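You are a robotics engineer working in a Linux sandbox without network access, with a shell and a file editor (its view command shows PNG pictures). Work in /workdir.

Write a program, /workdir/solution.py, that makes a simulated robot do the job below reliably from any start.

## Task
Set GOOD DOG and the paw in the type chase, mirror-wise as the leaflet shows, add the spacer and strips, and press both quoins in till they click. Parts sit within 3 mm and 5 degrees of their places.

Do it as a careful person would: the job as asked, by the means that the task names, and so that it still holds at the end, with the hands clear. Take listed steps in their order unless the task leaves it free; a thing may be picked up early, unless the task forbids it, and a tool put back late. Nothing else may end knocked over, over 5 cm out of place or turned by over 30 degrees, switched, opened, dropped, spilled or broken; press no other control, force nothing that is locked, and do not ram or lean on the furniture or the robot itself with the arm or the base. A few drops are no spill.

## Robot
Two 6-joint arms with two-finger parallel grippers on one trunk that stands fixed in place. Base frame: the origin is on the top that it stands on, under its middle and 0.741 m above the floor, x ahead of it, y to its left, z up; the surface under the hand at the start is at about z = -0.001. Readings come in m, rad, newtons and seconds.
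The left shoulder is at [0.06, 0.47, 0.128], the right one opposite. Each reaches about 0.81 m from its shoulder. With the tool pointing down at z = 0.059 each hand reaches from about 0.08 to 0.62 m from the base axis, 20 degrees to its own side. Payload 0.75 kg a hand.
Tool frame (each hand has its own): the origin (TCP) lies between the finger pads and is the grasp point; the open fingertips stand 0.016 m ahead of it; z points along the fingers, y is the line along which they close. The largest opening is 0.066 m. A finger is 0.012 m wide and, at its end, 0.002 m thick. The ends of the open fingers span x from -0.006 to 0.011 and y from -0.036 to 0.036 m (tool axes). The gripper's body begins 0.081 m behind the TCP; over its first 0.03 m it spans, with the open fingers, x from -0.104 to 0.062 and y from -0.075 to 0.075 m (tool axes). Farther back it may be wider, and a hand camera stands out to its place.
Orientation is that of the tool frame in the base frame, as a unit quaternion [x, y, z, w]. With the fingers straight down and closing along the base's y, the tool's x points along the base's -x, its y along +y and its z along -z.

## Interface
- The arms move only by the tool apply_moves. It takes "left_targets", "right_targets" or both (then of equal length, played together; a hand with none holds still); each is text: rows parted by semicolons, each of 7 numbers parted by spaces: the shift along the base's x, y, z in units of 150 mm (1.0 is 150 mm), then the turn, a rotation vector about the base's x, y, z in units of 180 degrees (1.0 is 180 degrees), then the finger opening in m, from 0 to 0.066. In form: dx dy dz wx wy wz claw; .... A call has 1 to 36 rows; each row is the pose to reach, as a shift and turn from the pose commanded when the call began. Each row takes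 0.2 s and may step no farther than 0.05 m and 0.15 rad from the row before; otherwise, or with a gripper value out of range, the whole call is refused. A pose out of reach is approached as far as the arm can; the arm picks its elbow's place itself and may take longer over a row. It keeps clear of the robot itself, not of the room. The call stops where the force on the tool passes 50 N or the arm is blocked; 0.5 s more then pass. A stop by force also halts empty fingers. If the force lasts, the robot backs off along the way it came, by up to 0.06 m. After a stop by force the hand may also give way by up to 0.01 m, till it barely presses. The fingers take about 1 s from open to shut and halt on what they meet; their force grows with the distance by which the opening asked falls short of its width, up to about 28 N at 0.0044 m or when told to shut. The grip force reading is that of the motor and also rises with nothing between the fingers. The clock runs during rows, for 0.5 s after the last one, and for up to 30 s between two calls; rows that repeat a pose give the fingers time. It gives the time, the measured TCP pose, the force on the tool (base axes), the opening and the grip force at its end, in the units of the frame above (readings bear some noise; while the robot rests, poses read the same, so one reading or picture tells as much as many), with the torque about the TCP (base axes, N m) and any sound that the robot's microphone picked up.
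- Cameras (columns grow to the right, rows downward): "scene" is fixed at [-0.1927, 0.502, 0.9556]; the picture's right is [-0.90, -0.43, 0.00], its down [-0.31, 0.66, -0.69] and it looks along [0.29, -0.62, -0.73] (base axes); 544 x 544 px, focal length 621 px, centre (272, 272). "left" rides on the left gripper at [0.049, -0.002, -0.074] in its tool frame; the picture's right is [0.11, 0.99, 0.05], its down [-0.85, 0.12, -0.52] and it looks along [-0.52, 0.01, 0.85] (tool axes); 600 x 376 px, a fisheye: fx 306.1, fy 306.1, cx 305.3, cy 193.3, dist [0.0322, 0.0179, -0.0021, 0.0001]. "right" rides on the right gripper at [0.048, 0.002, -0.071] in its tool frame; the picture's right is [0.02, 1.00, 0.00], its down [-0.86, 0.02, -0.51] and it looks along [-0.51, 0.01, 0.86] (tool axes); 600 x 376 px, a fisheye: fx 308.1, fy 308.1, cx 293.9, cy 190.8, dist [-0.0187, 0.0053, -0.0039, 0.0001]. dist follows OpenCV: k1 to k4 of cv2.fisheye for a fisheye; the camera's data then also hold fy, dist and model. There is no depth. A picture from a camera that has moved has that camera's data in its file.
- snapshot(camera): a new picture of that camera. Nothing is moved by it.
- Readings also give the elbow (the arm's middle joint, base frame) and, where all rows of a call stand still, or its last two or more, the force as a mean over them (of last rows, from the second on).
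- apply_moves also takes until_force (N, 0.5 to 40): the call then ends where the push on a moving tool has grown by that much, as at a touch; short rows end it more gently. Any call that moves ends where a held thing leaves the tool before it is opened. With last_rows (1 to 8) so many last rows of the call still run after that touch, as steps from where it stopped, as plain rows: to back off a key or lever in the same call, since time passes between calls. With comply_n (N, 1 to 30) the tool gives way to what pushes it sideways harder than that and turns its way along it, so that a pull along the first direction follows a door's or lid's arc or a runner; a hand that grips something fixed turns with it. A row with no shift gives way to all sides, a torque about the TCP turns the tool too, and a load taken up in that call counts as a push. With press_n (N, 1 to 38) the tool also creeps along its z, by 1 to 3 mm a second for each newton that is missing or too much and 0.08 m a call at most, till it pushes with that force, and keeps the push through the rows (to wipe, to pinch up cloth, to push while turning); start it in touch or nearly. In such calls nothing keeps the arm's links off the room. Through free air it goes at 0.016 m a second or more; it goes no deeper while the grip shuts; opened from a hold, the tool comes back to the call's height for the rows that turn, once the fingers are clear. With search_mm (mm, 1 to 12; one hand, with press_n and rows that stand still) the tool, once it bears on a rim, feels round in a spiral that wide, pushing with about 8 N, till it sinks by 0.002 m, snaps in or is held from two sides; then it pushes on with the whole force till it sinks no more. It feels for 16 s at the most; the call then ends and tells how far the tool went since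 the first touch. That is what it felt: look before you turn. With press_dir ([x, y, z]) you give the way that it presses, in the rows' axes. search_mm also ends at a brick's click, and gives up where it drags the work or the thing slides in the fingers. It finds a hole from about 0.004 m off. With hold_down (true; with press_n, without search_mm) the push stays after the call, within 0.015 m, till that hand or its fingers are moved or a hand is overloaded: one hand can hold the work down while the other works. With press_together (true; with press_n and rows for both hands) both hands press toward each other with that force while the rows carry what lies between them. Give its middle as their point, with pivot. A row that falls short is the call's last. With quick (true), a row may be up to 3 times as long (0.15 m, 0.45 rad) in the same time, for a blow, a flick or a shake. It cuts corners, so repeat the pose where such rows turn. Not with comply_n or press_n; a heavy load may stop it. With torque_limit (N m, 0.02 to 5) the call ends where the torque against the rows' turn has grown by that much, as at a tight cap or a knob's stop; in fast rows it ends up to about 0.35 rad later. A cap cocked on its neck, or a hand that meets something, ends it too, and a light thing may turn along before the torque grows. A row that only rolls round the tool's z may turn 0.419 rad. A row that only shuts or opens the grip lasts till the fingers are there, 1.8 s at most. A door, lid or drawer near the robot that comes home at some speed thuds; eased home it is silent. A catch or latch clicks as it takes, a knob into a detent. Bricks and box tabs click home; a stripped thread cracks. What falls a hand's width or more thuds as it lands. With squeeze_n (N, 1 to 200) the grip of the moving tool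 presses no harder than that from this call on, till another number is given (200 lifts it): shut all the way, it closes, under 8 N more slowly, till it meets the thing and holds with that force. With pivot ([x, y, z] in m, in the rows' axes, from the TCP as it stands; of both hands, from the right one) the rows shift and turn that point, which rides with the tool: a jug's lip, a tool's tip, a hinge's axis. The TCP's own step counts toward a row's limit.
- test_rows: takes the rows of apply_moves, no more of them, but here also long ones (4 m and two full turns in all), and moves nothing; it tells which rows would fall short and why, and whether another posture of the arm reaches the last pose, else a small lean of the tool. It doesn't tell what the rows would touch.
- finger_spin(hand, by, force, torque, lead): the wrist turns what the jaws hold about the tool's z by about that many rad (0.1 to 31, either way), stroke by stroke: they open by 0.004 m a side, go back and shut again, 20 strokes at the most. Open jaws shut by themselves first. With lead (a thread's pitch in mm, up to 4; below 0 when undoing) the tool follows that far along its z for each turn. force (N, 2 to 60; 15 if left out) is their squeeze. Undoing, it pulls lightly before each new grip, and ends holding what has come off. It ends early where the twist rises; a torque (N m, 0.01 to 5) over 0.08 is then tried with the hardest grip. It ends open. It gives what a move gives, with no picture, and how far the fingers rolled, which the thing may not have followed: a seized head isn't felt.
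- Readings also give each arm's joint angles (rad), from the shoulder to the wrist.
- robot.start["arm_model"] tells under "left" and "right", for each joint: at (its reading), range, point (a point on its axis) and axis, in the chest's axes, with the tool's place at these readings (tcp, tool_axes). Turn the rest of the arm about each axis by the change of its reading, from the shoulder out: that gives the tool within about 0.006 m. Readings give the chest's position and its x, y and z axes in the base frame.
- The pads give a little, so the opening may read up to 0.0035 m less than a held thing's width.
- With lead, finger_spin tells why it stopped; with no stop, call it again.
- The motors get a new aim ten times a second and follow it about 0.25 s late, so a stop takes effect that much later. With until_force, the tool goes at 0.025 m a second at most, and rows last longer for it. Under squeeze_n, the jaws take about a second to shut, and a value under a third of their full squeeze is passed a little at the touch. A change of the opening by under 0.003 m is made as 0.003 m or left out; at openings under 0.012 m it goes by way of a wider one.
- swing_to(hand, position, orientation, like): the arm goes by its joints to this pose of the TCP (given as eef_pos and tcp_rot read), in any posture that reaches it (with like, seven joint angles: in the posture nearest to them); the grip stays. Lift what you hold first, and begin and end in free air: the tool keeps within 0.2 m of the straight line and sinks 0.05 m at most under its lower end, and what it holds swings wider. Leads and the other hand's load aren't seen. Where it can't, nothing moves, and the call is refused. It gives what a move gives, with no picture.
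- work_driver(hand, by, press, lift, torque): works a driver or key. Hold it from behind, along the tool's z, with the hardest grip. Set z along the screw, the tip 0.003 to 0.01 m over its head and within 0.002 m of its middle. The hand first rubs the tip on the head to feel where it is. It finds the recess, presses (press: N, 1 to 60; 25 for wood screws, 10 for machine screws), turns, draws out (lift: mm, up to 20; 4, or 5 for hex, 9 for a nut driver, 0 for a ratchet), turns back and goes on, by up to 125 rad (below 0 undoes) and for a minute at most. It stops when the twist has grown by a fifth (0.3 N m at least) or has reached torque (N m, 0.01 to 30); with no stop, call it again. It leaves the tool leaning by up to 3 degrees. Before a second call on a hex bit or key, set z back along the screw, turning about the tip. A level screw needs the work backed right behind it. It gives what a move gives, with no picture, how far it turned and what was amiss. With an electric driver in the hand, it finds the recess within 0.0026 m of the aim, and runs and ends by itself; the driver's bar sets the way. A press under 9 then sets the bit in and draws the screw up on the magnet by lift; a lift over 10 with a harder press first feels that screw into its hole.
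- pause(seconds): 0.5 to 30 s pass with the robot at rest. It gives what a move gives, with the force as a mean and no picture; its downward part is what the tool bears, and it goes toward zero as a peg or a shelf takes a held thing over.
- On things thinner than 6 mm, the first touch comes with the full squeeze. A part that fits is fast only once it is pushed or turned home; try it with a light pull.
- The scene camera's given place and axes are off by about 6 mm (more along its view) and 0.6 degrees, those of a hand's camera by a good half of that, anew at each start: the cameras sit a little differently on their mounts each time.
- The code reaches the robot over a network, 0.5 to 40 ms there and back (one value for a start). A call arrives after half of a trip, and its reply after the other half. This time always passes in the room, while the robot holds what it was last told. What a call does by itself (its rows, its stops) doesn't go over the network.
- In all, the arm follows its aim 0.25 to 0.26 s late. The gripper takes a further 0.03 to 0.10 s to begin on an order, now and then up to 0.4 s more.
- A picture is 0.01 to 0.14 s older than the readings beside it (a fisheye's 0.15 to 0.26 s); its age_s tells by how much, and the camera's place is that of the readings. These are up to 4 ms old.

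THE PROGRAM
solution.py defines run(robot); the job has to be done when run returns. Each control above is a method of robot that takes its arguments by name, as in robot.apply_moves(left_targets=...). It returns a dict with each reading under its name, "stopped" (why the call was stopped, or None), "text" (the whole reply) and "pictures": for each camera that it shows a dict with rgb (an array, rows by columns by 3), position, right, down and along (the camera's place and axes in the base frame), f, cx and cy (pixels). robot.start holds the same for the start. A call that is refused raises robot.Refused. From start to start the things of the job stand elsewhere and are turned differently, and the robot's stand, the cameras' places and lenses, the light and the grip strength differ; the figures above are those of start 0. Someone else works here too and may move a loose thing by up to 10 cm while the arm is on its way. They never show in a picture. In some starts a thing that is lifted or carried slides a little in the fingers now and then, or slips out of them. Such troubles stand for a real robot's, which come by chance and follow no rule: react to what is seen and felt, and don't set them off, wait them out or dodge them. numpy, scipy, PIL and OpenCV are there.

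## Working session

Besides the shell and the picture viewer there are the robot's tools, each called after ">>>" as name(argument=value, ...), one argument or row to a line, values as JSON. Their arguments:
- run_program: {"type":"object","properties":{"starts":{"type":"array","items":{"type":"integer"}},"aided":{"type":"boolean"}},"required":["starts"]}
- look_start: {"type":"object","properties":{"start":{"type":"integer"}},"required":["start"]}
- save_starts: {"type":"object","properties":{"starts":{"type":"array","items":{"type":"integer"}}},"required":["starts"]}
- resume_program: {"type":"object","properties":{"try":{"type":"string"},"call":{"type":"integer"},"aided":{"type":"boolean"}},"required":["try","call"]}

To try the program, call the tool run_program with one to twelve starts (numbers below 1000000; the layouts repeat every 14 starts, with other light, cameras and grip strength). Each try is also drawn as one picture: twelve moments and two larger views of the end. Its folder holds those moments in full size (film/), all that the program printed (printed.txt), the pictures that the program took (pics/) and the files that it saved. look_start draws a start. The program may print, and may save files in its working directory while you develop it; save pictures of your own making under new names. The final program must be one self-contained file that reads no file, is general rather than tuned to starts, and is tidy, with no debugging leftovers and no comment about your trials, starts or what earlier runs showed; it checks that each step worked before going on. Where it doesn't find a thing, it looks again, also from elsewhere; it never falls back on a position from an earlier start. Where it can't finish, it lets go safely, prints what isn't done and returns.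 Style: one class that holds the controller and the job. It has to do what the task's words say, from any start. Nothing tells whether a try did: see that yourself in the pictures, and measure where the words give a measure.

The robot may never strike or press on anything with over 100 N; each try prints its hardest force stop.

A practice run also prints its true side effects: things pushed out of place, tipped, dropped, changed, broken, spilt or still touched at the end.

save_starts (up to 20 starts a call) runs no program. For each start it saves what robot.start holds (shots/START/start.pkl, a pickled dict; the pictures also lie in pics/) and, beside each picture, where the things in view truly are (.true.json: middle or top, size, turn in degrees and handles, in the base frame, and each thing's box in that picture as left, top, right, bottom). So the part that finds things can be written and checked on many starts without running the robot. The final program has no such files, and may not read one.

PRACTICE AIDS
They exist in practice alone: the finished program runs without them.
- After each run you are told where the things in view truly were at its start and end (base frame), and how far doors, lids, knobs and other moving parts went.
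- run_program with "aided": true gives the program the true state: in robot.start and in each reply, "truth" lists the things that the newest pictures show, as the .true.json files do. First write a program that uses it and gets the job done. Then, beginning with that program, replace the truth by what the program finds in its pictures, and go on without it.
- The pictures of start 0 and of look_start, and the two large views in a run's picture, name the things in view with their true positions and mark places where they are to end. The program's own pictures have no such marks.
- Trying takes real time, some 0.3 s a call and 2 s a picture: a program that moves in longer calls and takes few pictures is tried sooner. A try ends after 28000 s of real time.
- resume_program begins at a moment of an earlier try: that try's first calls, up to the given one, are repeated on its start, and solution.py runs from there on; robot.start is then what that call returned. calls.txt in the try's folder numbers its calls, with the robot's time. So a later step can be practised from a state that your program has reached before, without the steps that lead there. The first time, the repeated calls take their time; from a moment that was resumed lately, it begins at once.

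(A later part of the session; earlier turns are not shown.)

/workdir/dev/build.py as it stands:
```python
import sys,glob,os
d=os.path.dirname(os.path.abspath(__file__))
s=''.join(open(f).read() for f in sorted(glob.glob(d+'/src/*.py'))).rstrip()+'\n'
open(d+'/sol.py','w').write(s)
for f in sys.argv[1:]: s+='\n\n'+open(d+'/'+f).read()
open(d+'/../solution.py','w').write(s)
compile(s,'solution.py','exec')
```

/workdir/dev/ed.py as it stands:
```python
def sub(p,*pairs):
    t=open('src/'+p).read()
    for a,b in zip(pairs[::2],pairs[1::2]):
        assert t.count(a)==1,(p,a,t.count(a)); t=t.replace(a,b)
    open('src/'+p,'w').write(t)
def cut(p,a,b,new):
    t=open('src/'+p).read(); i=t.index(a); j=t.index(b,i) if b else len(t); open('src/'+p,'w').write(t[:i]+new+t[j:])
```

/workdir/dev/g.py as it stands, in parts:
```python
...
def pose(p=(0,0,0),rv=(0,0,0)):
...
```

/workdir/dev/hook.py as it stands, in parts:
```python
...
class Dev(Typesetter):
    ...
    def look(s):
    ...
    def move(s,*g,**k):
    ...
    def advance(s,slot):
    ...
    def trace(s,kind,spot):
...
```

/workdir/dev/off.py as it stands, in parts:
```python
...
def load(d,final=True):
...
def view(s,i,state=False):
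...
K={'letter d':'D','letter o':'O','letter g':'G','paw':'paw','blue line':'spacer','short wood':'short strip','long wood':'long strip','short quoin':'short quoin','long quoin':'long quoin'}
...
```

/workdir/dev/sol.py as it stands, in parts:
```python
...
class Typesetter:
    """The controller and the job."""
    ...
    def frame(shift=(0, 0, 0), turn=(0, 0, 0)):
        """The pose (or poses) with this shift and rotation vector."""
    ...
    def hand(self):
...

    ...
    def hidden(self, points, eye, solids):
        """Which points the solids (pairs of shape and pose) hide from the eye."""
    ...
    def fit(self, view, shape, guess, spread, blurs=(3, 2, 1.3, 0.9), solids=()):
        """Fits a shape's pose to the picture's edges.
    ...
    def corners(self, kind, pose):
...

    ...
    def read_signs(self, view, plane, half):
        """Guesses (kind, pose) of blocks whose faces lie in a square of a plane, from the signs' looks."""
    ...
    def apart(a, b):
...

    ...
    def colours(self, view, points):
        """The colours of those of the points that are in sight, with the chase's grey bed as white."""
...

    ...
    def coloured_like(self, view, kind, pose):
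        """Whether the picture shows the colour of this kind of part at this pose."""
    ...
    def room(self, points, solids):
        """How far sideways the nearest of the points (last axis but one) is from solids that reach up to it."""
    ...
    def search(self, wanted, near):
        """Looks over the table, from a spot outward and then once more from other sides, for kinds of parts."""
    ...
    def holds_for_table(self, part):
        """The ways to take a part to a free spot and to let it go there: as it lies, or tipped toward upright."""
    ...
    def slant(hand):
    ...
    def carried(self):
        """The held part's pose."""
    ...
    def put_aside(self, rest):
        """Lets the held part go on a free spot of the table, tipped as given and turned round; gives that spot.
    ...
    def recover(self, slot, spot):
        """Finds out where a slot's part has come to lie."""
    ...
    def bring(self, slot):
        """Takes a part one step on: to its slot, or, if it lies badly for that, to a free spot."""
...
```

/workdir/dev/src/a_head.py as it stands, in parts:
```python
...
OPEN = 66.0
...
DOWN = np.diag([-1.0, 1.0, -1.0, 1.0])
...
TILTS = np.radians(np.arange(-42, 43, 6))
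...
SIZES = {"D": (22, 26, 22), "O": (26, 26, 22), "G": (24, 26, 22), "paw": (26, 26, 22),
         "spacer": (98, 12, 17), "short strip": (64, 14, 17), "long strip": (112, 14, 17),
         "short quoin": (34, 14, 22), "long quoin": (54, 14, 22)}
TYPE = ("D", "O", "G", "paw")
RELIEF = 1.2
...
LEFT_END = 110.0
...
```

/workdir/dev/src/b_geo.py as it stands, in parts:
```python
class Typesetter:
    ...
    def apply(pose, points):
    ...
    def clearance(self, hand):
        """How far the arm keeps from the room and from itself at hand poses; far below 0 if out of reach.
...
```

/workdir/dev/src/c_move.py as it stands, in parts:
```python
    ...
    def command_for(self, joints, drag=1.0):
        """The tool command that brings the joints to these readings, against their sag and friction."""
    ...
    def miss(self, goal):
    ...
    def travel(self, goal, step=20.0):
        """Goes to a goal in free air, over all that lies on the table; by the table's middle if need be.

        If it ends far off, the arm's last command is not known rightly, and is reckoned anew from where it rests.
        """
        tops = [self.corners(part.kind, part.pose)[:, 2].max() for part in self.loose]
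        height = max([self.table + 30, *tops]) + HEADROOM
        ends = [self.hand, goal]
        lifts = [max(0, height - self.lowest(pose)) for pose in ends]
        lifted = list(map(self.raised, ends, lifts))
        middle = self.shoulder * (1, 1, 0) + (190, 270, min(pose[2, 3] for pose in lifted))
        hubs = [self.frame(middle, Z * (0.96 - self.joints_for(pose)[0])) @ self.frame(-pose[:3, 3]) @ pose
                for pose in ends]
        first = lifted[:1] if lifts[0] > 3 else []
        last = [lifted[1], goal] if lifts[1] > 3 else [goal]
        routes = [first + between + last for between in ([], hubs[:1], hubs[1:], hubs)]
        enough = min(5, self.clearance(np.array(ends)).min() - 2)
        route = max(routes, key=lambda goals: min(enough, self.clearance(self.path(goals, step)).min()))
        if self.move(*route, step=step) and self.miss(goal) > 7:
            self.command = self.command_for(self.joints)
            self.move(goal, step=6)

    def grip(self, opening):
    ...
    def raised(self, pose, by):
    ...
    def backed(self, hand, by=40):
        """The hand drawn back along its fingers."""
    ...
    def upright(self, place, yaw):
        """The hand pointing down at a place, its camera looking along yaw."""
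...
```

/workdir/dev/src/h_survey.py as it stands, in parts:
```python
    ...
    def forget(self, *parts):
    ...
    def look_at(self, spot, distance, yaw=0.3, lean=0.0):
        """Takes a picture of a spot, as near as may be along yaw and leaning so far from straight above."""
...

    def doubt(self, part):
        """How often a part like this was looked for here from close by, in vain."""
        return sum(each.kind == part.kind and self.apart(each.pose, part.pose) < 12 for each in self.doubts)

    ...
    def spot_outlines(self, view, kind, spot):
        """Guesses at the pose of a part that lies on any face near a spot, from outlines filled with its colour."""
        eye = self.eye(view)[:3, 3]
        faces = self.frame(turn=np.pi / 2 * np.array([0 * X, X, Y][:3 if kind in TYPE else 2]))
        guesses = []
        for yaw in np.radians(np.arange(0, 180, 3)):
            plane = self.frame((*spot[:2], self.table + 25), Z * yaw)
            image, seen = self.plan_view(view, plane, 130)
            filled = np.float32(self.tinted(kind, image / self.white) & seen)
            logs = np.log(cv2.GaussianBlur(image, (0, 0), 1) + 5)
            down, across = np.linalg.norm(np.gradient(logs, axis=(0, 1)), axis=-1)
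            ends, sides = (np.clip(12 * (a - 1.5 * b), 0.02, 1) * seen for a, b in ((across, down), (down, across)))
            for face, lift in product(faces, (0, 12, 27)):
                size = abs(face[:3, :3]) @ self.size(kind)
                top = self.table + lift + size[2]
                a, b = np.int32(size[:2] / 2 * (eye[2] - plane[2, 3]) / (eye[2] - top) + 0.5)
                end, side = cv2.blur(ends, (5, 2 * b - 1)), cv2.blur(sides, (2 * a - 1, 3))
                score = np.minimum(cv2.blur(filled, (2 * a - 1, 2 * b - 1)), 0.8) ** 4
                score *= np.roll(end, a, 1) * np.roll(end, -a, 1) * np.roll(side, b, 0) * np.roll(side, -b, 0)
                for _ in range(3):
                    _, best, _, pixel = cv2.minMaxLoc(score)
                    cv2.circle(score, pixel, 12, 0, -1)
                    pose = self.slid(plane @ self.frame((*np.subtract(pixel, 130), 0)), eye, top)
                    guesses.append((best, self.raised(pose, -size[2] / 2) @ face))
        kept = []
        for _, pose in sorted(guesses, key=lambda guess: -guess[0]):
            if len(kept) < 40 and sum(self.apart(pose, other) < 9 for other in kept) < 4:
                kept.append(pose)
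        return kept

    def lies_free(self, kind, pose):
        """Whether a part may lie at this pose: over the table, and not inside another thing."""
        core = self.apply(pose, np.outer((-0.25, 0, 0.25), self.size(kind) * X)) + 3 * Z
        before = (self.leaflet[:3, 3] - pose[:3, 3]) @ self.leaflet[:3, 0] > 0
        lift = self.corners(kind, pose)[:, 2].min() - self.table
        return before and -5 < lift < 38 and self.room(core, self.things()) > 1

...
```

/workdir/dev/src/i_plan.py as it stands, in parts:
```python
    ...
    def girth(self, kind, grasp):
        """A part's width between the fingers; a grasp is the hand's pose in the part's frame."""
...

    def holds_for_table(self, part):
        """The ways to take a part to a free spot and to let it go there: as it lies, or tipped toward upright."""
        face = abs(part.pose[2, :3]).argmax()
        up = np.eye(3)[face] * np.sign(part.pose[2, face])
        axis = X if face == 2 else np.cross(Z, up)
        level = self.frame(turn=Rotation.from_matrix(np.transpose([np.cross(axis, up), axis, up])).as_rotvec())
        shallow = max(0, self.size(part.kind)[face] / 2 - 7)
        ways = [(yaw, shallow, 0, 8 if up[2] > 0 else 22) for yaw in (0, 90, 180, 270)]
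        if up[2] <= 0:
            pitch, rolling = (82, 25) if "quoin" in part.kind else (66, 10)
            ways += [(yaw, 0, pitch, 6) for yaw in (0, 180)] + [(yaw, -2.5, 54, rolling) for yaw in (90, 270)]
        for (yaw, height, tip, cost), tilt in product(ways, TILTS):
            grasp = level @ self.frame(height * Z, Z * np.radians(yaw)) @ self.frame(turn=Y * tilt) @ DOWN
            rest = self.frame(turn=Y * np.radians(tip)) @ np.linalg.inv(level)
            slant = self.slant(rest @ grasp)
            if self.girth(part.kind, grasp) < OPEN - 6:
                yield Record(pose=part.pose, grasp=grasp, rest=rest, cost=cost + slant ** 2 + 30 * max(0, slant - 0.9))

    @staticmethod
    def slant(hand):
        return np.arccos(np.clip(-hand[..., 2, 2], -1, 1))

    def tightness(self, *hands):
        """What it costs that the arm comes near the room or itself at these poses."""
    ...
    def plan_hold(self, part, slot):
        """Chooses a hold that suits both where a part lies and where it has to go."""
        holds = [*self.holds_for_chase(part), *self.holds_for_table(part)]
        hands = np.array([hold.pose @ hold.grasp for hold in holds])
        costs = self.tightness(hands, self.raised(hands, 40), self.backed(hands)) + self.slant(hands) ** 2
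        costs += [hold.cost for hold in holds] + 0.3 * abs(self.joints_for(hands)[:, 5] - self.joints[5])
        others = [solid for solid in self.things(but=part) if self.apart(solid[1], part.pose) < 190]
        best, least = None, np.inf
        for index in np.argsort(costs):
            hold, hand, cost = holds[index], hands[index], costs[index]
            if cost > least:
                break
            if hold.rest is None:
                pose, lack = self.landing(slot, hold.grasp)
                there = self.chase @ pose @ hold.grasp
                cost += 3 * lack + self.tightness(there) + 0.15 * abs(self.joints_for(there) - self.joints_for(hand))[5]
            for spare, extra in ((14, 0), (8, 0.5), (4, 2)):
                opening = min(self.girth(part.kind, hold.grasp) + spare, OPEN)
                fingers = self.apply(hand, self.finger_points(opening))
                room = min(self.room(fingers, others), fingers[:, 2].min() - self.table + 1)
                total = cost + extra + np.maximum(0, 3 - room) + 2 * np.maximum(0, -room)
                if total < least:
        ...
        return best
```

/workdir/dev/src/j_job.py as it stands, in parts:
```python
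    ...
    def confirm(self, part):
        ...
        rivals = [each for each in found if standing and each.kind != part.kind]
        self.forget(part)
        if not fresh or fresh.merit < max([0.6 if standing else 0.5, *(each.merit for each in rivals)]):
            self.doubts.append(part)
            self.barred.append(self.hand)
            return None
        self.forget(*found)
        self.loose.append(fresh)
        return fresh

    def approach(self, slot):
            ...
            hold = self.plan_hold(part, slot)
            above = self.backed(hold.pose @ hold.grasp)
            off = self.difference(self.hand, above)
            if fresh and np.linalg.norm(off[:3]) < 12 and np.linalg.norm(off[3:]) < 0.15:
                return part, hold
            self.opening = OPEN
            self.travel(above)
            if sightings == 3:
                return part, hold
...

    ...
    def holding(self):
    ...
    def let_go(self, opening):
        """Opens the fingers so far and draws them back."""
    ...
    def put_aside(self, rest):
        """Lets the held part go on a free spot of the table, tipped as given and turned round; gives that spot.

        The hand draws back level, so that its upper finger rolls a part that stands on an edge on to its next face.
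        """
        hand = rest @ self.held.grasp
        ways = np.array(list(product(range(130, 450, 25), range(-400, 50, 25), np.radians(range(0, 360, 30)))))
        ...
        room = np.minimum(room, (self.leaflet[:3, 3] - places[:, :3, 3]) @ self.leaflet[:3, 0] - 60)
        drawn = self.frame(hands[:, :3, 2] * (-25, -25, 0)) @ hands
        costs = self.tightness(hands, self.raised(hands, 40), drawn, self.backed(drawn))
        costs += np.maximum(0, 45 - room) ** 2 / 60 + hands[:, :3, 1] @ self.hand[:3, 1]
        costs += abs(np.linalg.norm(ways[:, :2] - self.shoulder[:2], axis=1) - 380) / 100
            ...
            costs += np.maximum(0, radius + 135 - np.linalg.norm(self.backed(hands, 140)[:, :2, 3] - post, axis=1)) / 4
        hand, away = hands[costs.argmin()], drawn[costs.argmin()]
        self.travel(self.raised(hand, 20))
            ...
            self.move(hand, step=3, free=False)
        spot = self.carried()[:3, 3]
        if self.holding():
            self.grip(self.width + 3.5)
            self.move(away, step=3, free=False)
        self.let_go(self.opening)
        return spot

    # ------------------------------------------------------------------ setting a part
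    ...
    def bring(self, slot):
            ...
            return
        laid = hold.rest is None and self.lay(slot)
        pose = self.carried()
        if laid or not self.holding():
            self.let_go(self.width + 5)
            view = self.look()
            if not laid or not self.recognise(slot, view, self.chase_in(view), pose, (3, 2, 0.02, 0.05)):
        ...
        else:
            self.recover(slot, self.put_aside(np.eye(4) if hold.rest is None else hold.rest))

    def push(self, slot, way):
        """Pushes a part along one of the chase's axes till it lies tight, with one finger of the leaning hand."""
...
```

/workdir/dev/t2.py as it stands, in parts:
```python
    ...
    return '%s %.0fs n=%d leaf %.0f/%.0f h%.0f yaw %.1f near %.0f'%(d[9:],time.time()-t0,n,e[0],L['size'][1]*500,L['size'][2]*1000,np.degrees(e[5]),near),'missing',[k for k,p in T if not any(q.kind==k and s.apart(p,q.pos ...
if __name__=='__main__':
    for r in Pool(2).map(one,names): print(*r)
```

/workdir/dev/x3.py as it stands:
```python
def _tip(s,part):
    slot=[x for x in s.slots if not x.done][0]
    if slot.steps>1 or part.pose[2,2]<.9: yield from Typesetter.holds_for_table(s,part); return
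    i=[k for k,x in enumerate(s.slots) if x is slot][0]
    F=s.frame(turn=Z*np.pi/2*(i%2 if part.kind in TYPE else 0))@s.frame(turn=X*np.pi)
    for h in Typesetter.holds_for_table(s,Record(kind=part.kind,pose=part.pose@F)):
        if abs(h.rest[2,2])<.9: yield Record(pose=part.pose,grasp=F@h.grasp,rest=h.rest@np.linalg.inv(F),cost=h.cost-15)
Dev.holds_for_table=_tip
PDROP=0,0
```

```bash
cd /workdir/dev && cat > tt.py <<'E'
from off import *
import re
from multiprocessing import Pool
def cases(pats):
    out=[]
    for p in pats:
        for f in sorted(glob.glob('../runs/%s/trace.txt'%p)):
            nm=f.split('/')[2]
            for l in open(f):
                m=re.match(r'\[(\d+)/(\d+) \d+s\] TRACE (.*?) \[(.*?)\]',l)
                if m: out.append((nm,int(m[2]),m[3],np.array(m[4].split(),float)))
    return out
S={}
def one(c):
    nm,i,kind,spot=c
    if nm not in S: S[nm]=load(nm)
    s=S[nm]; n=3 if nm.startswith('023') else 4
    V=[view(s,j,True) for j in range(i-n+1,i+1)]; V=V[:1]*(4-n)+V; it=iter(V); s.look_at=lambda *a:next(it)
    known=[p.pose[:2,3] for p in s.loose if p.kind==kind]+[(s.chase@x.seen)[:2,3] for x in s.slots if x.seen is not None and x.kind==kind]
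    t=time.process_time(); r=s.trace(kind,spot); t=time.process_time()-t
    T=[x for x in V[-1].truth if any(a in x['name'] and b==kind for a,b in K.items())]
    for k in known:
        if T: T.remove(min(T,key=lambda x:np.linalg.norm(1000*np.array(x['centre'][:2])-k))) if min(np.linalg.norm(1000*np.array(x['centre'][:2])-k) for x in T)<25 else 0
    T=[x for x in T if np.linalg.norm(1000*np.array(x['centre'][:2])-spot[:2])<110]
    if not T: res='ok' if r is None else 'FALSE'
    elif r is None: res='MISS'
    else:
        x=T[0]; d=r.pose[:3,3]-1000*np.array(x['centre']); tl=np.degrees(np.arccos(r.pose[2,2])); dt=abs(tl-x['tilt'])
        if kind not in TYPE and 'quoin' not in kind: dt=min(dt,abs(180-tl-x['tilt']))
        res='WRONG' if np.linalg.norm(d[:2])>22 else 'face' if dt>12 else 'z' if abs(d[2])>3.5 else 'ok'
    return res,'%s %d %s %s %s %.0fs'%(nm,i,kind,r and (r.pose[:3,3].round(),'%.2f'%r.merit),T and (T[0]['centre'],T[0]['tilt']),t),r and r.merit
if __name__=='__main__':
    C=cases(sys.argv[1].split(',')); C=[c for c in C if len(sys.argv)<3 or re.search(sys.argv[2],c[2])]
    seen={}; C=[c for c in C if c[2]!='spacer' or c[1]%3==0]
    R=Pool(2).map(one,C,4)
    for a,b,m in R:
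        if a!='ok': print(a,b.replace('array',''))
    print(len(R),'ok',sum(a=='ok' for a,b,m in R),'low merits',np.sort([m for a,b,m in R if a=='ok' and m])[:8])
E
export OMP_NUM_THREADS=1; time python3 tt.py '02[346]_*'
```

```text
WRONG 023_start154 152 long quoin (([ 188., -103.,   11.]), '0.62') ([0.217, -0.108, 0.085], 79) 7s
face 023_start155 26 D (([ 291., -121.,   16.]), '0.73') ([0.294, -0.124, 0.014], 180) 10s
face 023_start155 115 D (([ 282., -143.,   15.]), '0.81') ([0.287, -0.147, 0.014], 180) 12s
face 023_start155 128 D (([ 194., -105.,    6.]), '0.74') ([0.195, -0.107, 0.008], 180) 10s
MISS 023_start156 72 O None ([0.22, -0.098, 0.007], 90) 3s
FALSE 023_start156 104 O (([ 338., -166.,   30.]), '0.56') [] 11s
FALSE 023_start156 138 O (([ 340., -147.,   27.]), '0.64') [] 11s
FALSE 023_start156 141 O (([ 336., -165.,   27.]), '0.59') [] 11s
FALSE 023_start156 144 O (([ 346., -165.,   29.]), '0.56') [] 11s
face 024_start160 123 D (([ 158., -130.,   11.]), '0.64') ([0.156, -0.132, 0.011], 180) 11s
FALSE 026_start159 117 short strip (([ 457., -354.,   26.]), '0.57') [] 5s
FALSE 026_start159 163 short strip (([ 333., -174.,   29.]), '0.56') [] 6s
FALSE 026_start159 207 short strip (([217., 261.,   7.]), '0.68') [] 5s
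FALSE 026_start159 241 short strip (([215., 252.,  11.]), '0.61') [] 5s
FALSE 026_start159 275 short strip (([366., 163.,  24.]), '0.70') [] 5s
87 ok 72 low merits [0.58 0.62 0.63 0.64 0.65 0.66 0.67 0.68]
real	6m49.173s
user	12m34.342s
sys	0m1.769s
```

```bash
cd /workdir/dev && cat > x4.py <<'E'
def main(s):
    def t(m):
        s.look(); x=[x for x in s.robot.truth if 'spacer' in x['name']]; print(m,s.hand[:3,3].round(1),'%.1f'%s.width,x and (x[0]['centre'],x[0]['tilt'],x[0]['foot_top_z'][0]))
    g=s.held.grasp; P=Record(kind='spacer',pose=s.raised(s.carried(),-20))
    h=min([h for h in s.holds_for_table(P) if h.cost<20],key=lambda h:np.abs(h.grasp-g)[:3,:3].sum())
    print(g[:3,3],s.table); t('picked')
    def grip(o):
        t('held'); Typesetter.grip(s,o); t('open'); h=s.hand; print(h[:3,2])
        for d in (4,8,12,18):
            s.move(s.frame(h[:3,2]*(-d,-d,0))@h,step=3,free=False); t(d)
        raise KeyError
    s.__class__.grip=lambda s,o:grip(o)
    s.put_aside(h.rest)
E
python3 build.py hook.py st.py x4.py
```

```text
(no output)
```

>>> resume_program(
  try="024_start159",
  call=372,
  aided=true,
)

```text
start 159: the program ran to its end; ended at 836 s after 16 calls; force stops 0; side effects: the hand isn't clear of type reglet; picture: runs/027_start159/film.png
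truly, at the start (base frame, m): letter d block middle [0.114, -0.323, 0.003], turned -84.0 degrees; letter o block middle [0.202, -0.149, 0.003], turned 15.0 degrees; letter o block middle [0.155, -0.275, 0.003], turned 111.0 degrees; letter g block middle [0.272, -0.054, 0.003], turned -82.0 degrees; paw type block middle [0.169, -0.203, 0.003], turned 115.0 degrees; letter g block middle [0.321, -0.055, 0.003], turned -150.0 degrees; letter o block middle [0.283, -0.002, 0.003], turned -98.0 degrees; letter d block middle [0.248, -0.438, 0.003], turned -8.0 degrees; blue line spacer middle [0.351, 0.042, 0.001], turned -102.0 degrees; short wooden strip middle [0.234, -0.297, 0.001], turned -131.0 degrees; long wooden strip middle [0.416, 0.042, 0.001], turned -59.0 degrees; short quoin middle [0.408, -0.27, 0.003], turned -118.0 degrees; long quoin middle [0.402, -0.393, 0.003], turned -70.0 degrees; blue card dog middle [0.303, 0.154, 0.007], turned 81.0 degrees; red card dog middle [0.255, 0.155, 0.007], turned -92.0 degrees; green card dog middle [0.208, 0.161, 0.007], turned -92.0 degrees
truly, at the end (base frame, m): letter d block middle [0.333, -0.119, 0.009], turned -96.0 degrees; letter o block middle [0.33, -0.142, 0.009], turned 84.0 degrees; letter o block middle [0.155, -0.275, 0.003], turned 111.0 degrees; paw type block middle [0.169, -0.203, 0.003], turned 115.0 degrees; letter g block middle [0.135, -0.12, 0.004], turned -120.0 degrees; letter o block middle [0.328, -0.166, 0.009], turned -96.0 degrees; letter d block middle [0.248, -0.438, 0.003], turned -8.0 degrees; blue line spacer middle [0.177, -0.025, -0.002], turned -90.0 degrees; long wooden strip middle [0.416, 0.042, 0.001], turned -59.0 degrees; short quoin middle [0.408, -0.27,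 0.003], turned -118.0 degrees; long quoin middle [0.402, -0.393, 0.003], turned -70.0 degrees; green card dog middle [0.208, 0.161, 0.007], turned -92.0 degrees; red card dog middle [0.255, 0.155, 0.007], turned -92.0 degrees; blue card dog middle [0.303, 0.154, 0.007], turned 81.0 degrees; purple card dog middle [0.264, 0.243, 0.007], turned -99.0 degrees; orange card dog middle [0.217, 0.252, 0.007], turned 81.0 degrees
[ 0.28 -1.81  0.  ] -7.4923911203132825
picked [126.3 -53.4  17.7] 15.0 ([0.129, -0.052, 0.018], 90, 0.012)
held [179.5 -25.2   2.7] 15.0 ([0.184, -0.025, 0.002], 143, -0.008)
open [178.4 -24.9   4.5] 19.0 ([0.177, -0.025, -0.002], 90, -0.008)
[-0.8  -0.1  -0.58]
4 [181.1 -24.1   3.9] 18.9 ([0.177, -0.025, -0.002], 90, -0.008)
8 [182.4 -23.2   4. ] 18.9 ([0.177, -0.025, -0.002], 90, -0.008)
12 [186.4 -22.7   4. ] 18.9 ([0.177, -0.025, -0.002], 90, -0.008)
18 [191.8 -22.8   3.9] 18.9 ([0.177, -0.025, -0.002], 90, -0.008)
KeyError()
real 18 cpu 0 looks 7
```

```bash
cd /workdir/dev && cat > x4.py <<'E'
def main(s):
    def t(m):
        s.look(); x=[x for x in s.robot.truth if 'spacer' in x['name']]; print(m,s.hand[:3,3].round(1),'%.0f'%np.degrees(s.slant(s.hand)),'%.1f'%s.width,x and (x[0]['centre'],x[0]['tilt'],x[0]['foot_top_z'][0]),s.reply['right_contact_force'][2])
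    g=s.held.grasp; P=Record(kind='spacer',pose=s.raised(s.carried(),-20))
    h=min([h for h in s.holds_for_table(P) if h.cost<20],key=lambda h:np.abs(h.grasp-g)[:3,:3].sum())
    def grip(o):
        h0=s.hand; ax=np.cross(h0[:3,2],Z); ax/=np.linalg.norm(ax)
        for a in (3,6,9):
            h=s.frame(h0[:3,3]+Z*.5,ax*np.radians(a))@s.frame(-h0[:3,3])@h0
            s.move(s.raised(h,8),step=3); s.move(h,step=2,free=False); t(a)
        s.robot.snapshot(camera='scene')
        Typesetter.grip(s,o); t('open')
        for d in (6,12,18):
            s.move(s.frame(h[:3,2]*(-d,-d,0))@h,step=3,free=False); t(d)
        raise KeyError
    s.__class__.grip=lambda s,o:grip(o)
    s.put_aside(h.rest)
E
python3 build.py hook.py st.py x4.py
```

```text
(no output)
```

>>> resume_program(
  try="024_start159",
  call=372,
  aided=true,
)

```text
start 159: the program ran to its end; ended at 853 s after 22 calls; force stops 0; side effects: the hand isn't clear of type reglet; picture: runs/028_start159/film.png
truly, at the start (base frame, m): letter d block middle [0.114, -0.323, 0.003], turned -84.0 degrees; letter o block middle [0.202, -0.149, 0.003], turned 15.0 degrees; letter o block middle [0.155, -0.275, 0.003], turned 111.0 degrees; letter g block middle [0.272, -0.054, 0.003], turned -82.0 degrees; paw type block middle [0.169, -0.203, 0.003], turned 115.0 degrees; letter g block middle [0.321, -0.055, 0.003], turned -150.0 degrees; letter o block middle [0.283, -0.002, 0.003], turned -98.0 degrees; letter d block middle [0.248, -0.438, 0.003], turned -8.0 degrees; blue line spacer middle [0.351, 0.042, 0.001], turned -102.0 degrees; short wooden strip middle [0.234, -0.297, 0.001], turned -131.0 degrees; long wooden strip middle [0.416, 0.042, 0.001], turned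 -59.0 degrees; short quoin middle [0.408, -0.27, 0.003], turned -118.0 degrees; long quoin middle [0.402, -0.393, 0.003], turned -70.0 degrees; blue card dog middle [0.303, 0.154, 0.007], turned 81.0 degrees; red card dog middle [0.255, 0.155, 0.007], turned -92.0 degrees; green card dog middle [0.208, 0.161, 0.007], turned -92.0 degrees
truly, at the end (base frame, m): letter d block middle [0.333, -0.119, 0.009], turned -96.0 degrees; letter o block middle [0.33, -0.142, 0.009], turned 84.0 degrees; letter o block middle [0.155, -0.275, 0.003], turned 111.0 degrees; paw type block middle [0.169, -0.203, 0.003], turned 115.0 degrees; letter g block middle [0.135, -0.12, 0.004], turned -120.0 degrees; letter o block middle [0.328, -0.166, 0.009], turned -96.0 degrees; letter d block middle [0.248, -0.438, 0.003], turned -8.0 degrees; blue line spacer middle [0.181, -0.024, -0.002], turned -84.0 degrees; long wooden strip middle [0.416, 0.042, 0.001], turned -59.0 degrees; short quoin middle [0.408, -0.27, 0.003], turned -118.0 degrees; long quoin middle [0.402, -0.393, 0.003], turned -70.0 degrees; green card dog middle [0.208, 0.161, 0.007], turned -92.0 degrees; red card dog middle [0.255, 0.155, 0.007], turned -92.0 degrees; blue card dog middle [0.303, 0.154, 0.007], turned 81.0 degrees; purple card dog middle [0.264, 0.243, 0.007], turned -99.0 degrees; orange card dog middle [0.217, 0.252, 0.007], turned 81.0 degrees
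3 [179.5 -24.1   7.8] 57 15.0 ([0.184, -0.024, 0.007], 146, -0.003) 9.2
6 [180.1 -24.2  13.5] 60 15.0 ([0.185, -0.024, 0.013], 149, 0.003) 16.6
9 [180.8 -22.9  19.7] 63 15.0 ([0.186, -0.022, 0.019], 152, 0.008) 24.1
open [181.  -22.9  19.7] 63 19.0 ([0.181, -0.024, -0.002], 90, -0.008) 1.4
6 [182.  -21.2  19.6] 63 19.0 ([0.181, -0.024, -0.002], 90, -0.008) 23.4
12 [184.4 -18.8  19.3] 63 19.0 ([0.181, -0.024, -0.002], 90, -0.008) 23.4
18 [186.8 -17.5  19.3] 63 19.0 ([0.181, -0.024, -0.002], 90, -0.008) 22.6
KeyError()
real 42 cpu 0 looks 7
```

```bash
cd /workdir/dev && python3 - <<'E'
from ed import *
sub('i_plan.py','(yaw, -2.5, 54, rolling)','(yaw, -2.5, 51, rolling)')
E
cat > x4.py <<'E'
def main(s):
    sl=s.slots[4]; g=s.held.grasp; P=Record(kind='spacer',pose=s.raised(s.carried(),-20))
    h=min([h for h in s.holds_for_table(P) if h.cost<20],key=lambda h:np.abs(h.grasp-g)[:3,:3].sum())
    V=[0]
    def grip(s,o):
        if _sys._getframe(1).f_code.co_name!='put_aside' or sl.steps==1: return Typesetter.grip(s,o)
        gap,pre,lift,step=V[0]; h=s.hand; b=h[:3,2]*(-1,-1,0); b/=np.linalg.norm(b)
        s.move(s.frame(Z*lift+b*pre)@h,step=2,free=False)
        s.opening=s.girth('spacer',s.held.grasp)+gap
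        s.move(s.frame(Z*lift+b*20)@h,step=step,free=False); print(V[0],'%.1f'%s.width,end=' ')
    Dev.grip=grip
    for i,v in enumerate([(0.7,0,-1,2),(0.7,0,0,4),(1.5,0,-1,6),(0.7,0,-1,2),(5,0,25,2),(5,0,38,2),(0.7,0,0,4),(1.5,0,-1,6)]):
        V[0]=v; sl.steps=2
        if i: s.bring(sl)
        else: s.recover(sl,s.put_aside(h.rest))
        p=[p for p in s.loose if p.kind=='spacer'][0]; print(p.pose[2,2].round(1))
        if p.pose[2,2]<-.9: p.pose=p.pose@s.frame(turn=X*np.pi)
        if p.pose[2,2]>.9: sl.steps=1; s.bring(sl)
E
python3 build.py hook.py st.py x4.py x3.py
```

```text
(no output)
```

>>> resume_program(
  try="024_start159",
  call=372,
  aided=true,
)

```text
start 159: the program ran to its end; ended at 1348 s after 227 calls; force stops 0; side effects: none; picture: runs/029_start159/film.png
truly, at the start (base frame, m): letter d block middle [0.114, -0.323, 0.003], turned -84.0 degrees; letter o block middle [0.202, -0.149, 0.003], turned 15.0 degrees; letter o block middle [0.155, -0.275, 0.003], turned 111.0 degrees; letter g block middle [0.272, -0.054, 0.003], turned -82.0 degrees; paw type block middle [0.169, -0.203, 0.003], turned 115.0 degrees; letter g block middle [0.321, -0.055, 0.003], turned -150.0 degrees; letter o block middle [0.283, -0.002, 0.003], turned -98.0 degrees; letter d block middle [0.248, -0.438, 0.003], turned -8.0 degrees; blue line spacer middle [0.351, 0.042, 0.001], turned -102.0 degrees; short wooden strip middle [0.234, -0.297, 0.001], turned -131.0 degrees; long wooden strip middle [0.416, 0.042, 0.001], turned -59.0 degrees; short quoin middle [0.408, -0.27, 0.003], turned -118.0 degrees; long quoin middle [0.402, -0.393, 0.003], turned -70.0 degrees; blue card dog middle [0.303, 0.154, 0.007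], turned 81.0 degrees; red card dog middle [0.255, 0.155, 0.007], turned -92.0 degrees; green card dog middle [0.208, 0.161, 0.007], turned -92.0 degrees
truly, at the end (base frame, m): letter d block middle [0.333, -0.119, 0.009], turned -96.0 degrees; letter o block middle [0.33, -0.142, 0.009], turned 84.0 degrees; letter o block middle [0.155, -0.275, 0.003], turned 111.0 degrees; letter g block middle [0.325, -0.19, 0.009], turned -96.0 degrees; paw type block middle [0.169, -0.203, 0.003], turned 115.0 degrees; letter g block middle [0.135, -0.12, 0.004], turned -120.0 degrees; letter o block middle [0.328, -0.166, 0.009], turned -96.0 degrees; letter d block middle [0.248, -0.438, 0.003], turned -8.0 degrees; blue line spacer middle [0.288, 0.002, -0.002], turned 89.0 degrees; short wooden strip middle [0.234, -0.297, 0.001], turned -131.0 degrees; long wooden strip middle [0.416, 0.042, 0.001], turned -59.0 degrees; short quoin middle [0.408, -0.27, 0.003], turned -118.0 degrees; long quoin middle [0.402, -0.393, 0.003], turned -70.0 degrees; red card dog middle [0.255, 0.155, 0.007], turned -92.0 degrees; blue card dog middle [0.303, 0.154, 0.007], turned 81.0 degrees; green card dog middle [0.208, 0.161, 0.007], turned -92.0 degrees
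(0.7, 0, -1, 2) 17.3 -0.0
(0.7, 0, 0, 4) 17.3 -0.0
(1.5, 0, -1, 6) 17.4 -0.0
(0.7, 0, -1, 2) 17.0 0.0
(5, 0, 25, 2) 21.0 -0.0
(5, 0, 38, 2) 21.0 -0.0
(0.7, 0, 0, 4) 17.0 -0.0
(1.5, 0, -1, 6) 17.8 -0.0
real 484 cpu 59 looks 39
```

```bash
cd /workdir/dev && grep -E "^\[(271|368|370)/.*plan" ../runs/026_start159/trace.txt | cut -c1-120; cat ../runs/02[02]_*/trace.txt | grep " plan " | grep -o "clear [-0-9]*" | sort -k2 -n | head -8 | tr '\n' ' '
python3 - <<'E'
from ed import *
cut('i_plan.py','    def holds_for_table','    @staticmethod\n    def slant','''    def holds_for_table(self, part):
        """The ways to take a part to a free spot and to let it go there.

        It is let go as it lies, or tipped toward upright. A bar that lies on its side is first stood on its end.
        """
        size, face = self.size(part.kind), abs(part.pose[2, :3]).argmax()
        up = np.eye(3)[face] * np.sign(part.pose[2, face])
        axis = X if face == 2 else np.cross(Z, up)
        level = self.frame(turn=Rotation.from_matrix(np.transpose([np.cross(axis, up), axis, up])).as_rotvec())
        ways = [(yaw, max(0, size[face] / 2 - 7) * Z, 0 * X, 8 if up[2] > 0 else 22) for yaw in (0, 90, 180, 270)]
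        if up[2] <= 0:
            ways += [(yaw, 0 * Z, (82 if "quoin" in part.kind else 66) * Y, 6) for yaw in (0, 180)]
        if face == 1 and size[0] > 56:
            ways += [(yaw, end * (size[0] / 2 - 12) * Y, end * 90 * X, 8) for yaw, end in product((90, 270), (-1, 1))]
        for (yaw, place, tip, cost), tilt in product(ways, TILTS):
            grasp = level @ self.frame(place, Z * np.radians(yaw)) @ self.frame(turn=Y * tilt) @ DOWN
            rest = self.frame(turn=np.radians(tip)) @ np.linalg.inv(level)
            slant = self.slant(rest @ grasp)
            if self.girth(part.kind, grasp) < OPEN - 6:
                yield Record(pose=part.pose, grasp=grasp, rest=rest, cost=cost + slant ** 2 + 30 * max(0, slant - 0.9))

''')
sub('j_job.py','''tipped as given and turned round; gives that spot.

        The hand draws back level, so that its upper finger rolls a part that stands on an edge on to its next face.
        """
''','''tipped as given and turned round; gives its pose."""
''','''        drawn = self.frame(hands[:, :3, 2] * (-25, -25, 0)) @ hands
        costs = self.tightness(hands, self.raised(hands, 40), drawn, self.backed(drawn))
''','''        costs = self.tightness(hands, self.raised(hands, 40), self.backed(hands))
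''','hand, away = hands[costs.argmin()], drawn[costs.argmin()]','hand = hands[costs.argmin()]',
'''        spot = self.carried()[:3, 3]
        if self.holding():
            self.grip(self.width + 3.5)
            self.move(away, step=3, free=False)
        self.let_go(self.opening)
        return spot
''','''        pose = self.carried()
        self.let_go(self.width + 12)
        return pose
''','''        else:
            self.recover(slot, self.put_aside(np.eye(4) if hold.rest is None else hold.rest))
''','''            return
        pose = self.put_aside(np.eye(4) if hold.rest is None else hold.rest)
        if abs(pose[2, 0]) > 0.99 and self.corners(slot.kind, pose)[:, 2].min() < self.table + 5:
            self.loose.append(Record(kind=slot.kind, pose=pose, merit=1.0, distance=0))
        else:
            self.recover(slot, pose[:3, 3])
''','''            above = self.backed(hold.pose @ hold.grasp)
''','''            above = self.backed(hold.pose @ hold.grasp)
            if self.clearance(np.array([above, hold.pose @ hold.grasp])).min() < -12:
                fresh, sightings = self.dismiss(part), 0
                continue
''','''        self.forget(part)
        if not fresh or fresh.merit < max([0.6 if standing else 0.5, *(each.merit for each in rivals)]):
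            self.doubts.append(part)
            self.barred.append(self.hand)
            return None
        self.forget(*found)
''','''        if not fresh or fresh.merit < max([0.6 if standing else 0.5, *(each.merit for each in rivals)]):
            self.dismiss(part)
            self.barred.append(self.hand)
            return None
        self.forget(part, *found)
''','''                fresh, sightings = self.dismiss(part), 0
''','''                self.dismiss(part)
                fresh, sightings = None, 0
''')
sub('h_survey.py','''    def doubt(self, part):
        """How often a part like this was looked for here from close by, in vain."""
''','''    def dismiss(self, part):
        self.forget(part)
        self.doubts.append(part)

    def doubt(self, part):
        """How often the hand has set out for a part like this here, in vain."""
''','for face, lift in product(faces, (0, 12, 27)):','for face, lift in product(faces, (0, 12, 27)):')
cut('h_survey.py','    def lies_free','',
'''    def lift_of(self, kind, pose):
        return self.corners(kind, pose)[:, 2].min() - self.table

    def may_lie(self, kind, pose):
        """Whether a part may lie at this pose: where the job is, not inside a thing and not in the air."""
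        core = self.apply(pose, (self.size(kind) / 2 - 4) * list(product(np.linspace(-1, 1, 5), (-1, 1), (-1, 1))))
        near = (self.leaflet[:3, 3] - pose[:3, 3]) @ self.leaflet[:3, 0] > 8 and pose[1, 3] < LEFT_END + 20
        lift, things = self.lift_of(kind, pose), self.things()
        borne = -7 < lift < 6 or 0 < lift < 38 and self.room(core - 40 * Z, things) < 5
        return near and borne and self.room(core + 2 * Z, things) > -1

    def sign_shown(self, view, kind, pose, solids):
        """How plainly a view shows a block's sign at this pose: up to 1, or down to -1 if that face is blank."""
        x, y = np.mgrid[-10:11, -12:13].reshape(2, -1)
        points = self.apply(pose, np.stack([x, y, 0 * x + SIZES[kind][2] / 2 + RELIEF], -1) * self.scale)
        eye = self.eye(view)[:3, 3]
        if kind not in TYPE or (eye - pose[:3, 3]) @ pose[:3, 2] < 0.25 * np.linalg.norm(eye - pose[:3, 3]):
            return 0.0
        raised, shown = self.sign(kind, x, y), ~self.hidden(points, eye, solids)
        if min((raised & shown).sum(), (~raised & shown).sum()) < 40:
            return 0.0
        sign, ground = (self.colours(view, points[each & shown])[:, 0] for each in (raised, ~raised))
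        return np.clip(7 * np.log(ground.mean() / sign.mean()) - 1, -1, 1) if len(sign) and len(ground) else 0.0

    def spot_bodies(self, view, kind, spot, solids):
        """The few likeliest poses of a part's body near a spot."""
        shape = self.shapes[kind]
        guesses = [(shape.body, pose) for pose in self.spot_outlines(view, kind, spot)]
        for lift in (22, 36, 50):
            signs = self.read_signs(view, self.frame((*spot[:2], self.table + lift * self.scale)), 110)
            guesses += [(shape, pose) for sign, pose in signs if sign == kind]
        tilts = self.frame(turn=0.4 * np.array([0 * X, X, -X, Y, -Y, Z, -Z]) * np.clip(40 / max(SIZES[kind]), X, 1))
        ways = [(np.eye(4), (8, 4, 0.01, 0.2))] + [(tilt, (8, 10, 0.25, 0.2)) for tilt in tilts]
        fits = [self.fit(view, each, pose @ tilt, spread, (4, 3, 2, 1.3, 0.9), solids)
                for (each, pose), (tilt, spread) in product(guesses, ways)]
        fits.sort(key=lambda each: -each.merit - 0.2 * each.share - 0.04 * (abs(each.pose[2, :3]).max() > 0.999))
        bodies = []
        for found in fits:
            alike = [self.apart(found.pose, pose) < 4 and abs(found.pose[:3, :3].T @ pose[:3, :3]).max(0).min() > 0.99
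                     for pose in bodies]
            if len(bodies) < 5 and found.merit > 0.4 and not any(alike) and self.may_lie(kind, found.pose):
                bodies.append(found.pose)
        return bodies

    def trace(self, kind, spot):
        """Finds a part that was let go over a spot, however it has come to lie; gives None if it isn't there."""
        spot = np.array((*spot[:2], self.table + 10))
        leans = np.array([(0.45, 0.1, 0), (-0.4, 0.4, 0), (-0.2, -0.4, 0), (0, 0, 0)])
        views = [self.look_at(spot, 200, 0.9, lean) for lean in leans]
        solids = [solid for solid in self.things() if self.apart(solid[1], self.frame(spot)) < 220]
        turns = [turn for turn in self.frame(turn=Rotation.create_group("O").as_rotvec())
                 if np.ptp(abs(turn[:3, :3]) @ SIZES[kind] - SIZES[kind]) < 18]
        best = Record(evidence=0.0, merit=0.0)
        for body, turn in product(self.spot_bodies(views[-1], kind, spot, solids), turns):
            pose, fits = body @ turn, []
            for view in views[::-1] + views[1:]:
                fits.append(self.fit(view, self.shapes[kind], pose, (1.5, 1.5, 0.04, 0.05), (3, 1.7, 0.9), solids))
                pose, fits = fits[-1].pose, fits[-len(views):]
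            merit = np.mean([each.merit for each in fits]) - 0.004 * max(0, self.lift_of(kind, pose) - 8)
            evidence = sum(each.count * (each.merit - 0.45) for each in fits) + pose[2, 2]
            evidence += 10 * sum(self.sign_shown(view, kind, pose, solids) for view in views)
            if evidence > best.evidence and self.may_lie(kind, pose) and self.coloured_like(views[-1], kind, pose):
                best = Record(kind=kind, pose=pose, merit=merit, distance=0, evidence=evidence)
        if best.merit < 0.55:
            return None
        self.loose.append(best)
        return best
''')
sub('j_job.py','self.corners(slot.kind, pose)[:, 2].min() < self.table + 5','self.lift_of(slot.kind, pose) < 5')
sub('c_move.py','''        if self.move(*route, step=step) and self.miss(goal) > 7:
            self.command = self.command_for(self.joints)
            self.move(goal, step=6)
''','''        self.halts = 0 if self.move(*route, step=step) else self.halts + 1
        if self.halts > 3:
            raise RuntimeError("the arm is stopped again and again")
        if not self.halts and self.miss(goal) > 7:
            self.command = self.command_for(self.joints)
            self.move(goal, step=6)
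''')
sub('b_geo.py','        self.opening = OPEN\n','        self.opening = OPEN\n        self.halts = 0\n')
E
python3 res.py 024_start159 364
cat > x4.py <<'E'
def main(s):
    for x in s.slots[5:9]: x.done=True
    s.slots[4].steps=2
    for sl in [s.slots[4]]+s.slots[9:]:
        for i in range(4):
            sl.steps+=1; s.advance(sl)
            if sl.seen is not None: break
        print(sl.kind,sl.steps,sl.seen is not None); sl.done=True
E
cat > x3.py <<'E'
def _tip(s,part):
    slot=[x for x in s.slots if not x.done][0]
    if slot.steps>1 or part.pose[2,2]<.9: yield from Typesetter.holds_for_table(s,part); return
    i=[k for k,x in enumerate(s.slots) if x is slot][0]
    if 'strip' in part.kind or part.kind=='spacer':
        for yaw in (0,np.pi): yield Record(pose=part.pose,grasp=s.frame(Z*4,Z*yaw)@DOWN,rest=s.frame(turn=X*.85),cost=-10)
        return
    F=s.frame(turn=Z*np.pi/2*(i%2 if part.kind in TYPE else 0))@s.frame(turn=X*np.pi)
    for h in Typesetter.holds_for_table(s,Record(kind=part.kind,pose=part.pose@F)):
        if abs(h.rest[2,2])<.9: yield Record(pose=part.pose,grasp=F@h.grasp,rest=h.rest@np.linalg.inv(F),cost=h.cost-15)
Dev.holds_for_table=_tip
PDROP=0,0
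E
python3 build.py hook.py st.py x4.py x3.py; (OMP_NUM_THREADS=1 python3 tt.py '02[346]_*' > tt.out 2>&1 &)
```

```text
[271/117 1301s] plan short strip [ 457. -354.   26.] cost 4.4 tilt 47 yaw 37 clear -65 spare 14 
[368/163 1478s] plan short strip [ 333. -174.   29.] cost 12.2 tilt 20 yaw 87 clear 67 spare 14 ASIDE 54
clear -7 clear -6 clear -1 clear -1 clear 9 clear 10 clear 11 clear 11 
```

>>> resume_program(
  try="024_start159",
  call=364,
  aided=true,
)

```text
start 159: the program ran to its end; ended at 1635 s after 434 calls; force stops 0; side effects: none; picture: runs/030_start159/film.png
truly, at the start (base frame, m): letter d block middle [0.114, -0.323, 0.003], turned -84.0 degrees; letter o block middle [0.202, -0.149, 0.003], turned 15.0 degrees; letter o block middle [0.155, -0.275, 0.003], turned 111.0 degrees; letter g block middle [0.272, -0.054, 0.003], turned -82.0 degrees; paw type block middle [0.169, -0.203, 0.003], turned 115.0 degrees; letter g block middle [0.321, -0.055, 0.003], turned -150.0 degrees; letter o block middle [0.283, -0.002, 0.003], turned -98.0 degrees; letter d block middle [0.248, -0.438, 0.003], turned -8.0 degrees; blue line spacer middle [0.351, 0.042, 0.001], turned -102.0 degrees; short wooden strip middle [0.234, -0.297, 0.001], turned -131.0 degrees; long wooden strip middle [0.416, 0.042, 0.001], turned -59.0 degrees; short quoin middle [0.408, -0.27, 0.003], turned -118.0 degrees; long quoin middle [0.402, -0.393, 0.003], turned -70.0 degrees; blue card dog middle [0.303, 0.154, 0.007], turned 81.0 degrees; red card dog middle [0.255, 0.155, 0.007], turned -92.0 degrees; green card dog middle [0.208, 0.161, 0.007], turned -92.0 degrees
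truly, at the end (base frame, m): 
spacer 4 True
short strip 4 False
RuntimeError('no long strip was found on the table')
real 713 cpu 125 looks 165
```

```bash
cd /workdir/dev && python3 tr.py 030_start159; cat tt.out
```

```text
2 plan spacer: t37 y149 c10 A54; t72 y61 c16 ; t60 y60 c49 ; t60 y60 c48 ; t0 y49 c58 A49; t0 y49 c57 A49
61/10 TRACE short strip  [164 -46  -1] up[0 1 0] 0.92 | true [ 234 -297    1] 0
61 plan short strip: t42 y-60 c9 A48; t42 y-59 c9 A48; t30 y60 c74 A36; t30 y60 c73 A36
105/16 TRACE short strip  [ 316 -328   -3] up[0 1 0] 0.74 | true [ 234 -297    1] 0
105 plan short strip: t42 y94 c13 A48; t42 y94 c13 A48; t24 y121 c-13 ; t24 y121 c-12 ; t24 y121 c-12 
311/108 TRACE long strip  None | true [416  42   1] 0
319/112 TRACE long strip  None | true [416  42   1] 0
327/116 TRACE long strip  None | true [416  42   1] 0
335/120 TRACE long strip  None | true [416  42   1] 0
343/124 TRACE long strip  None | true [416  42   1] 0
351/128 TRACE long strip  None | true [416  42   1] 0
359/132 TRACE long strip  None | true [416  42   1] 0
367/136 TRACE long strip  None | true [416  42   1] 0
375/140 TRACE long strip  None | true [416  42   1] 0
385/144 TRACE long strip  None | true [416  42   1] 0
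395/148 TRACE long strip  None | true [416  42   1] 0
404/152 TRACE long strip  None | true [416  42   1] 0
413/156 TRACE long strip  None | true [416  42   1] 0
421/160 TRACE long strip  None | true [416  42   1] 0
434/164 TRACE long strip  None | true [416  42   1] 0
WRONG 023_start154 152 long quoin (([ 187., -102.,   11.]), '0.63') ([0.217, -0.108, 0.085], 79) 8s
face 023_start155 26 D (([ 291., -120.,   15.]), '0.73') ([0.294, -0.124, 0.014], 180) 11s
face 023_start155 115 D (([ 283., -143.,   15.]), '0.81') ([0.287, -0.147, 0.014], 180) 13s
face 023_start155 128 D (([ 192., -104.,    6.]), '0.74') ([0.195, -0.107, 0.008], 180) 11s
MISS 023_start156 72 O None ([0.22, -0.098, 0.007], 90) 4s
87 ok 82 low merits [0.56 0.58 0.62 0.64 0.66 0.67 0.68 0.68]
```

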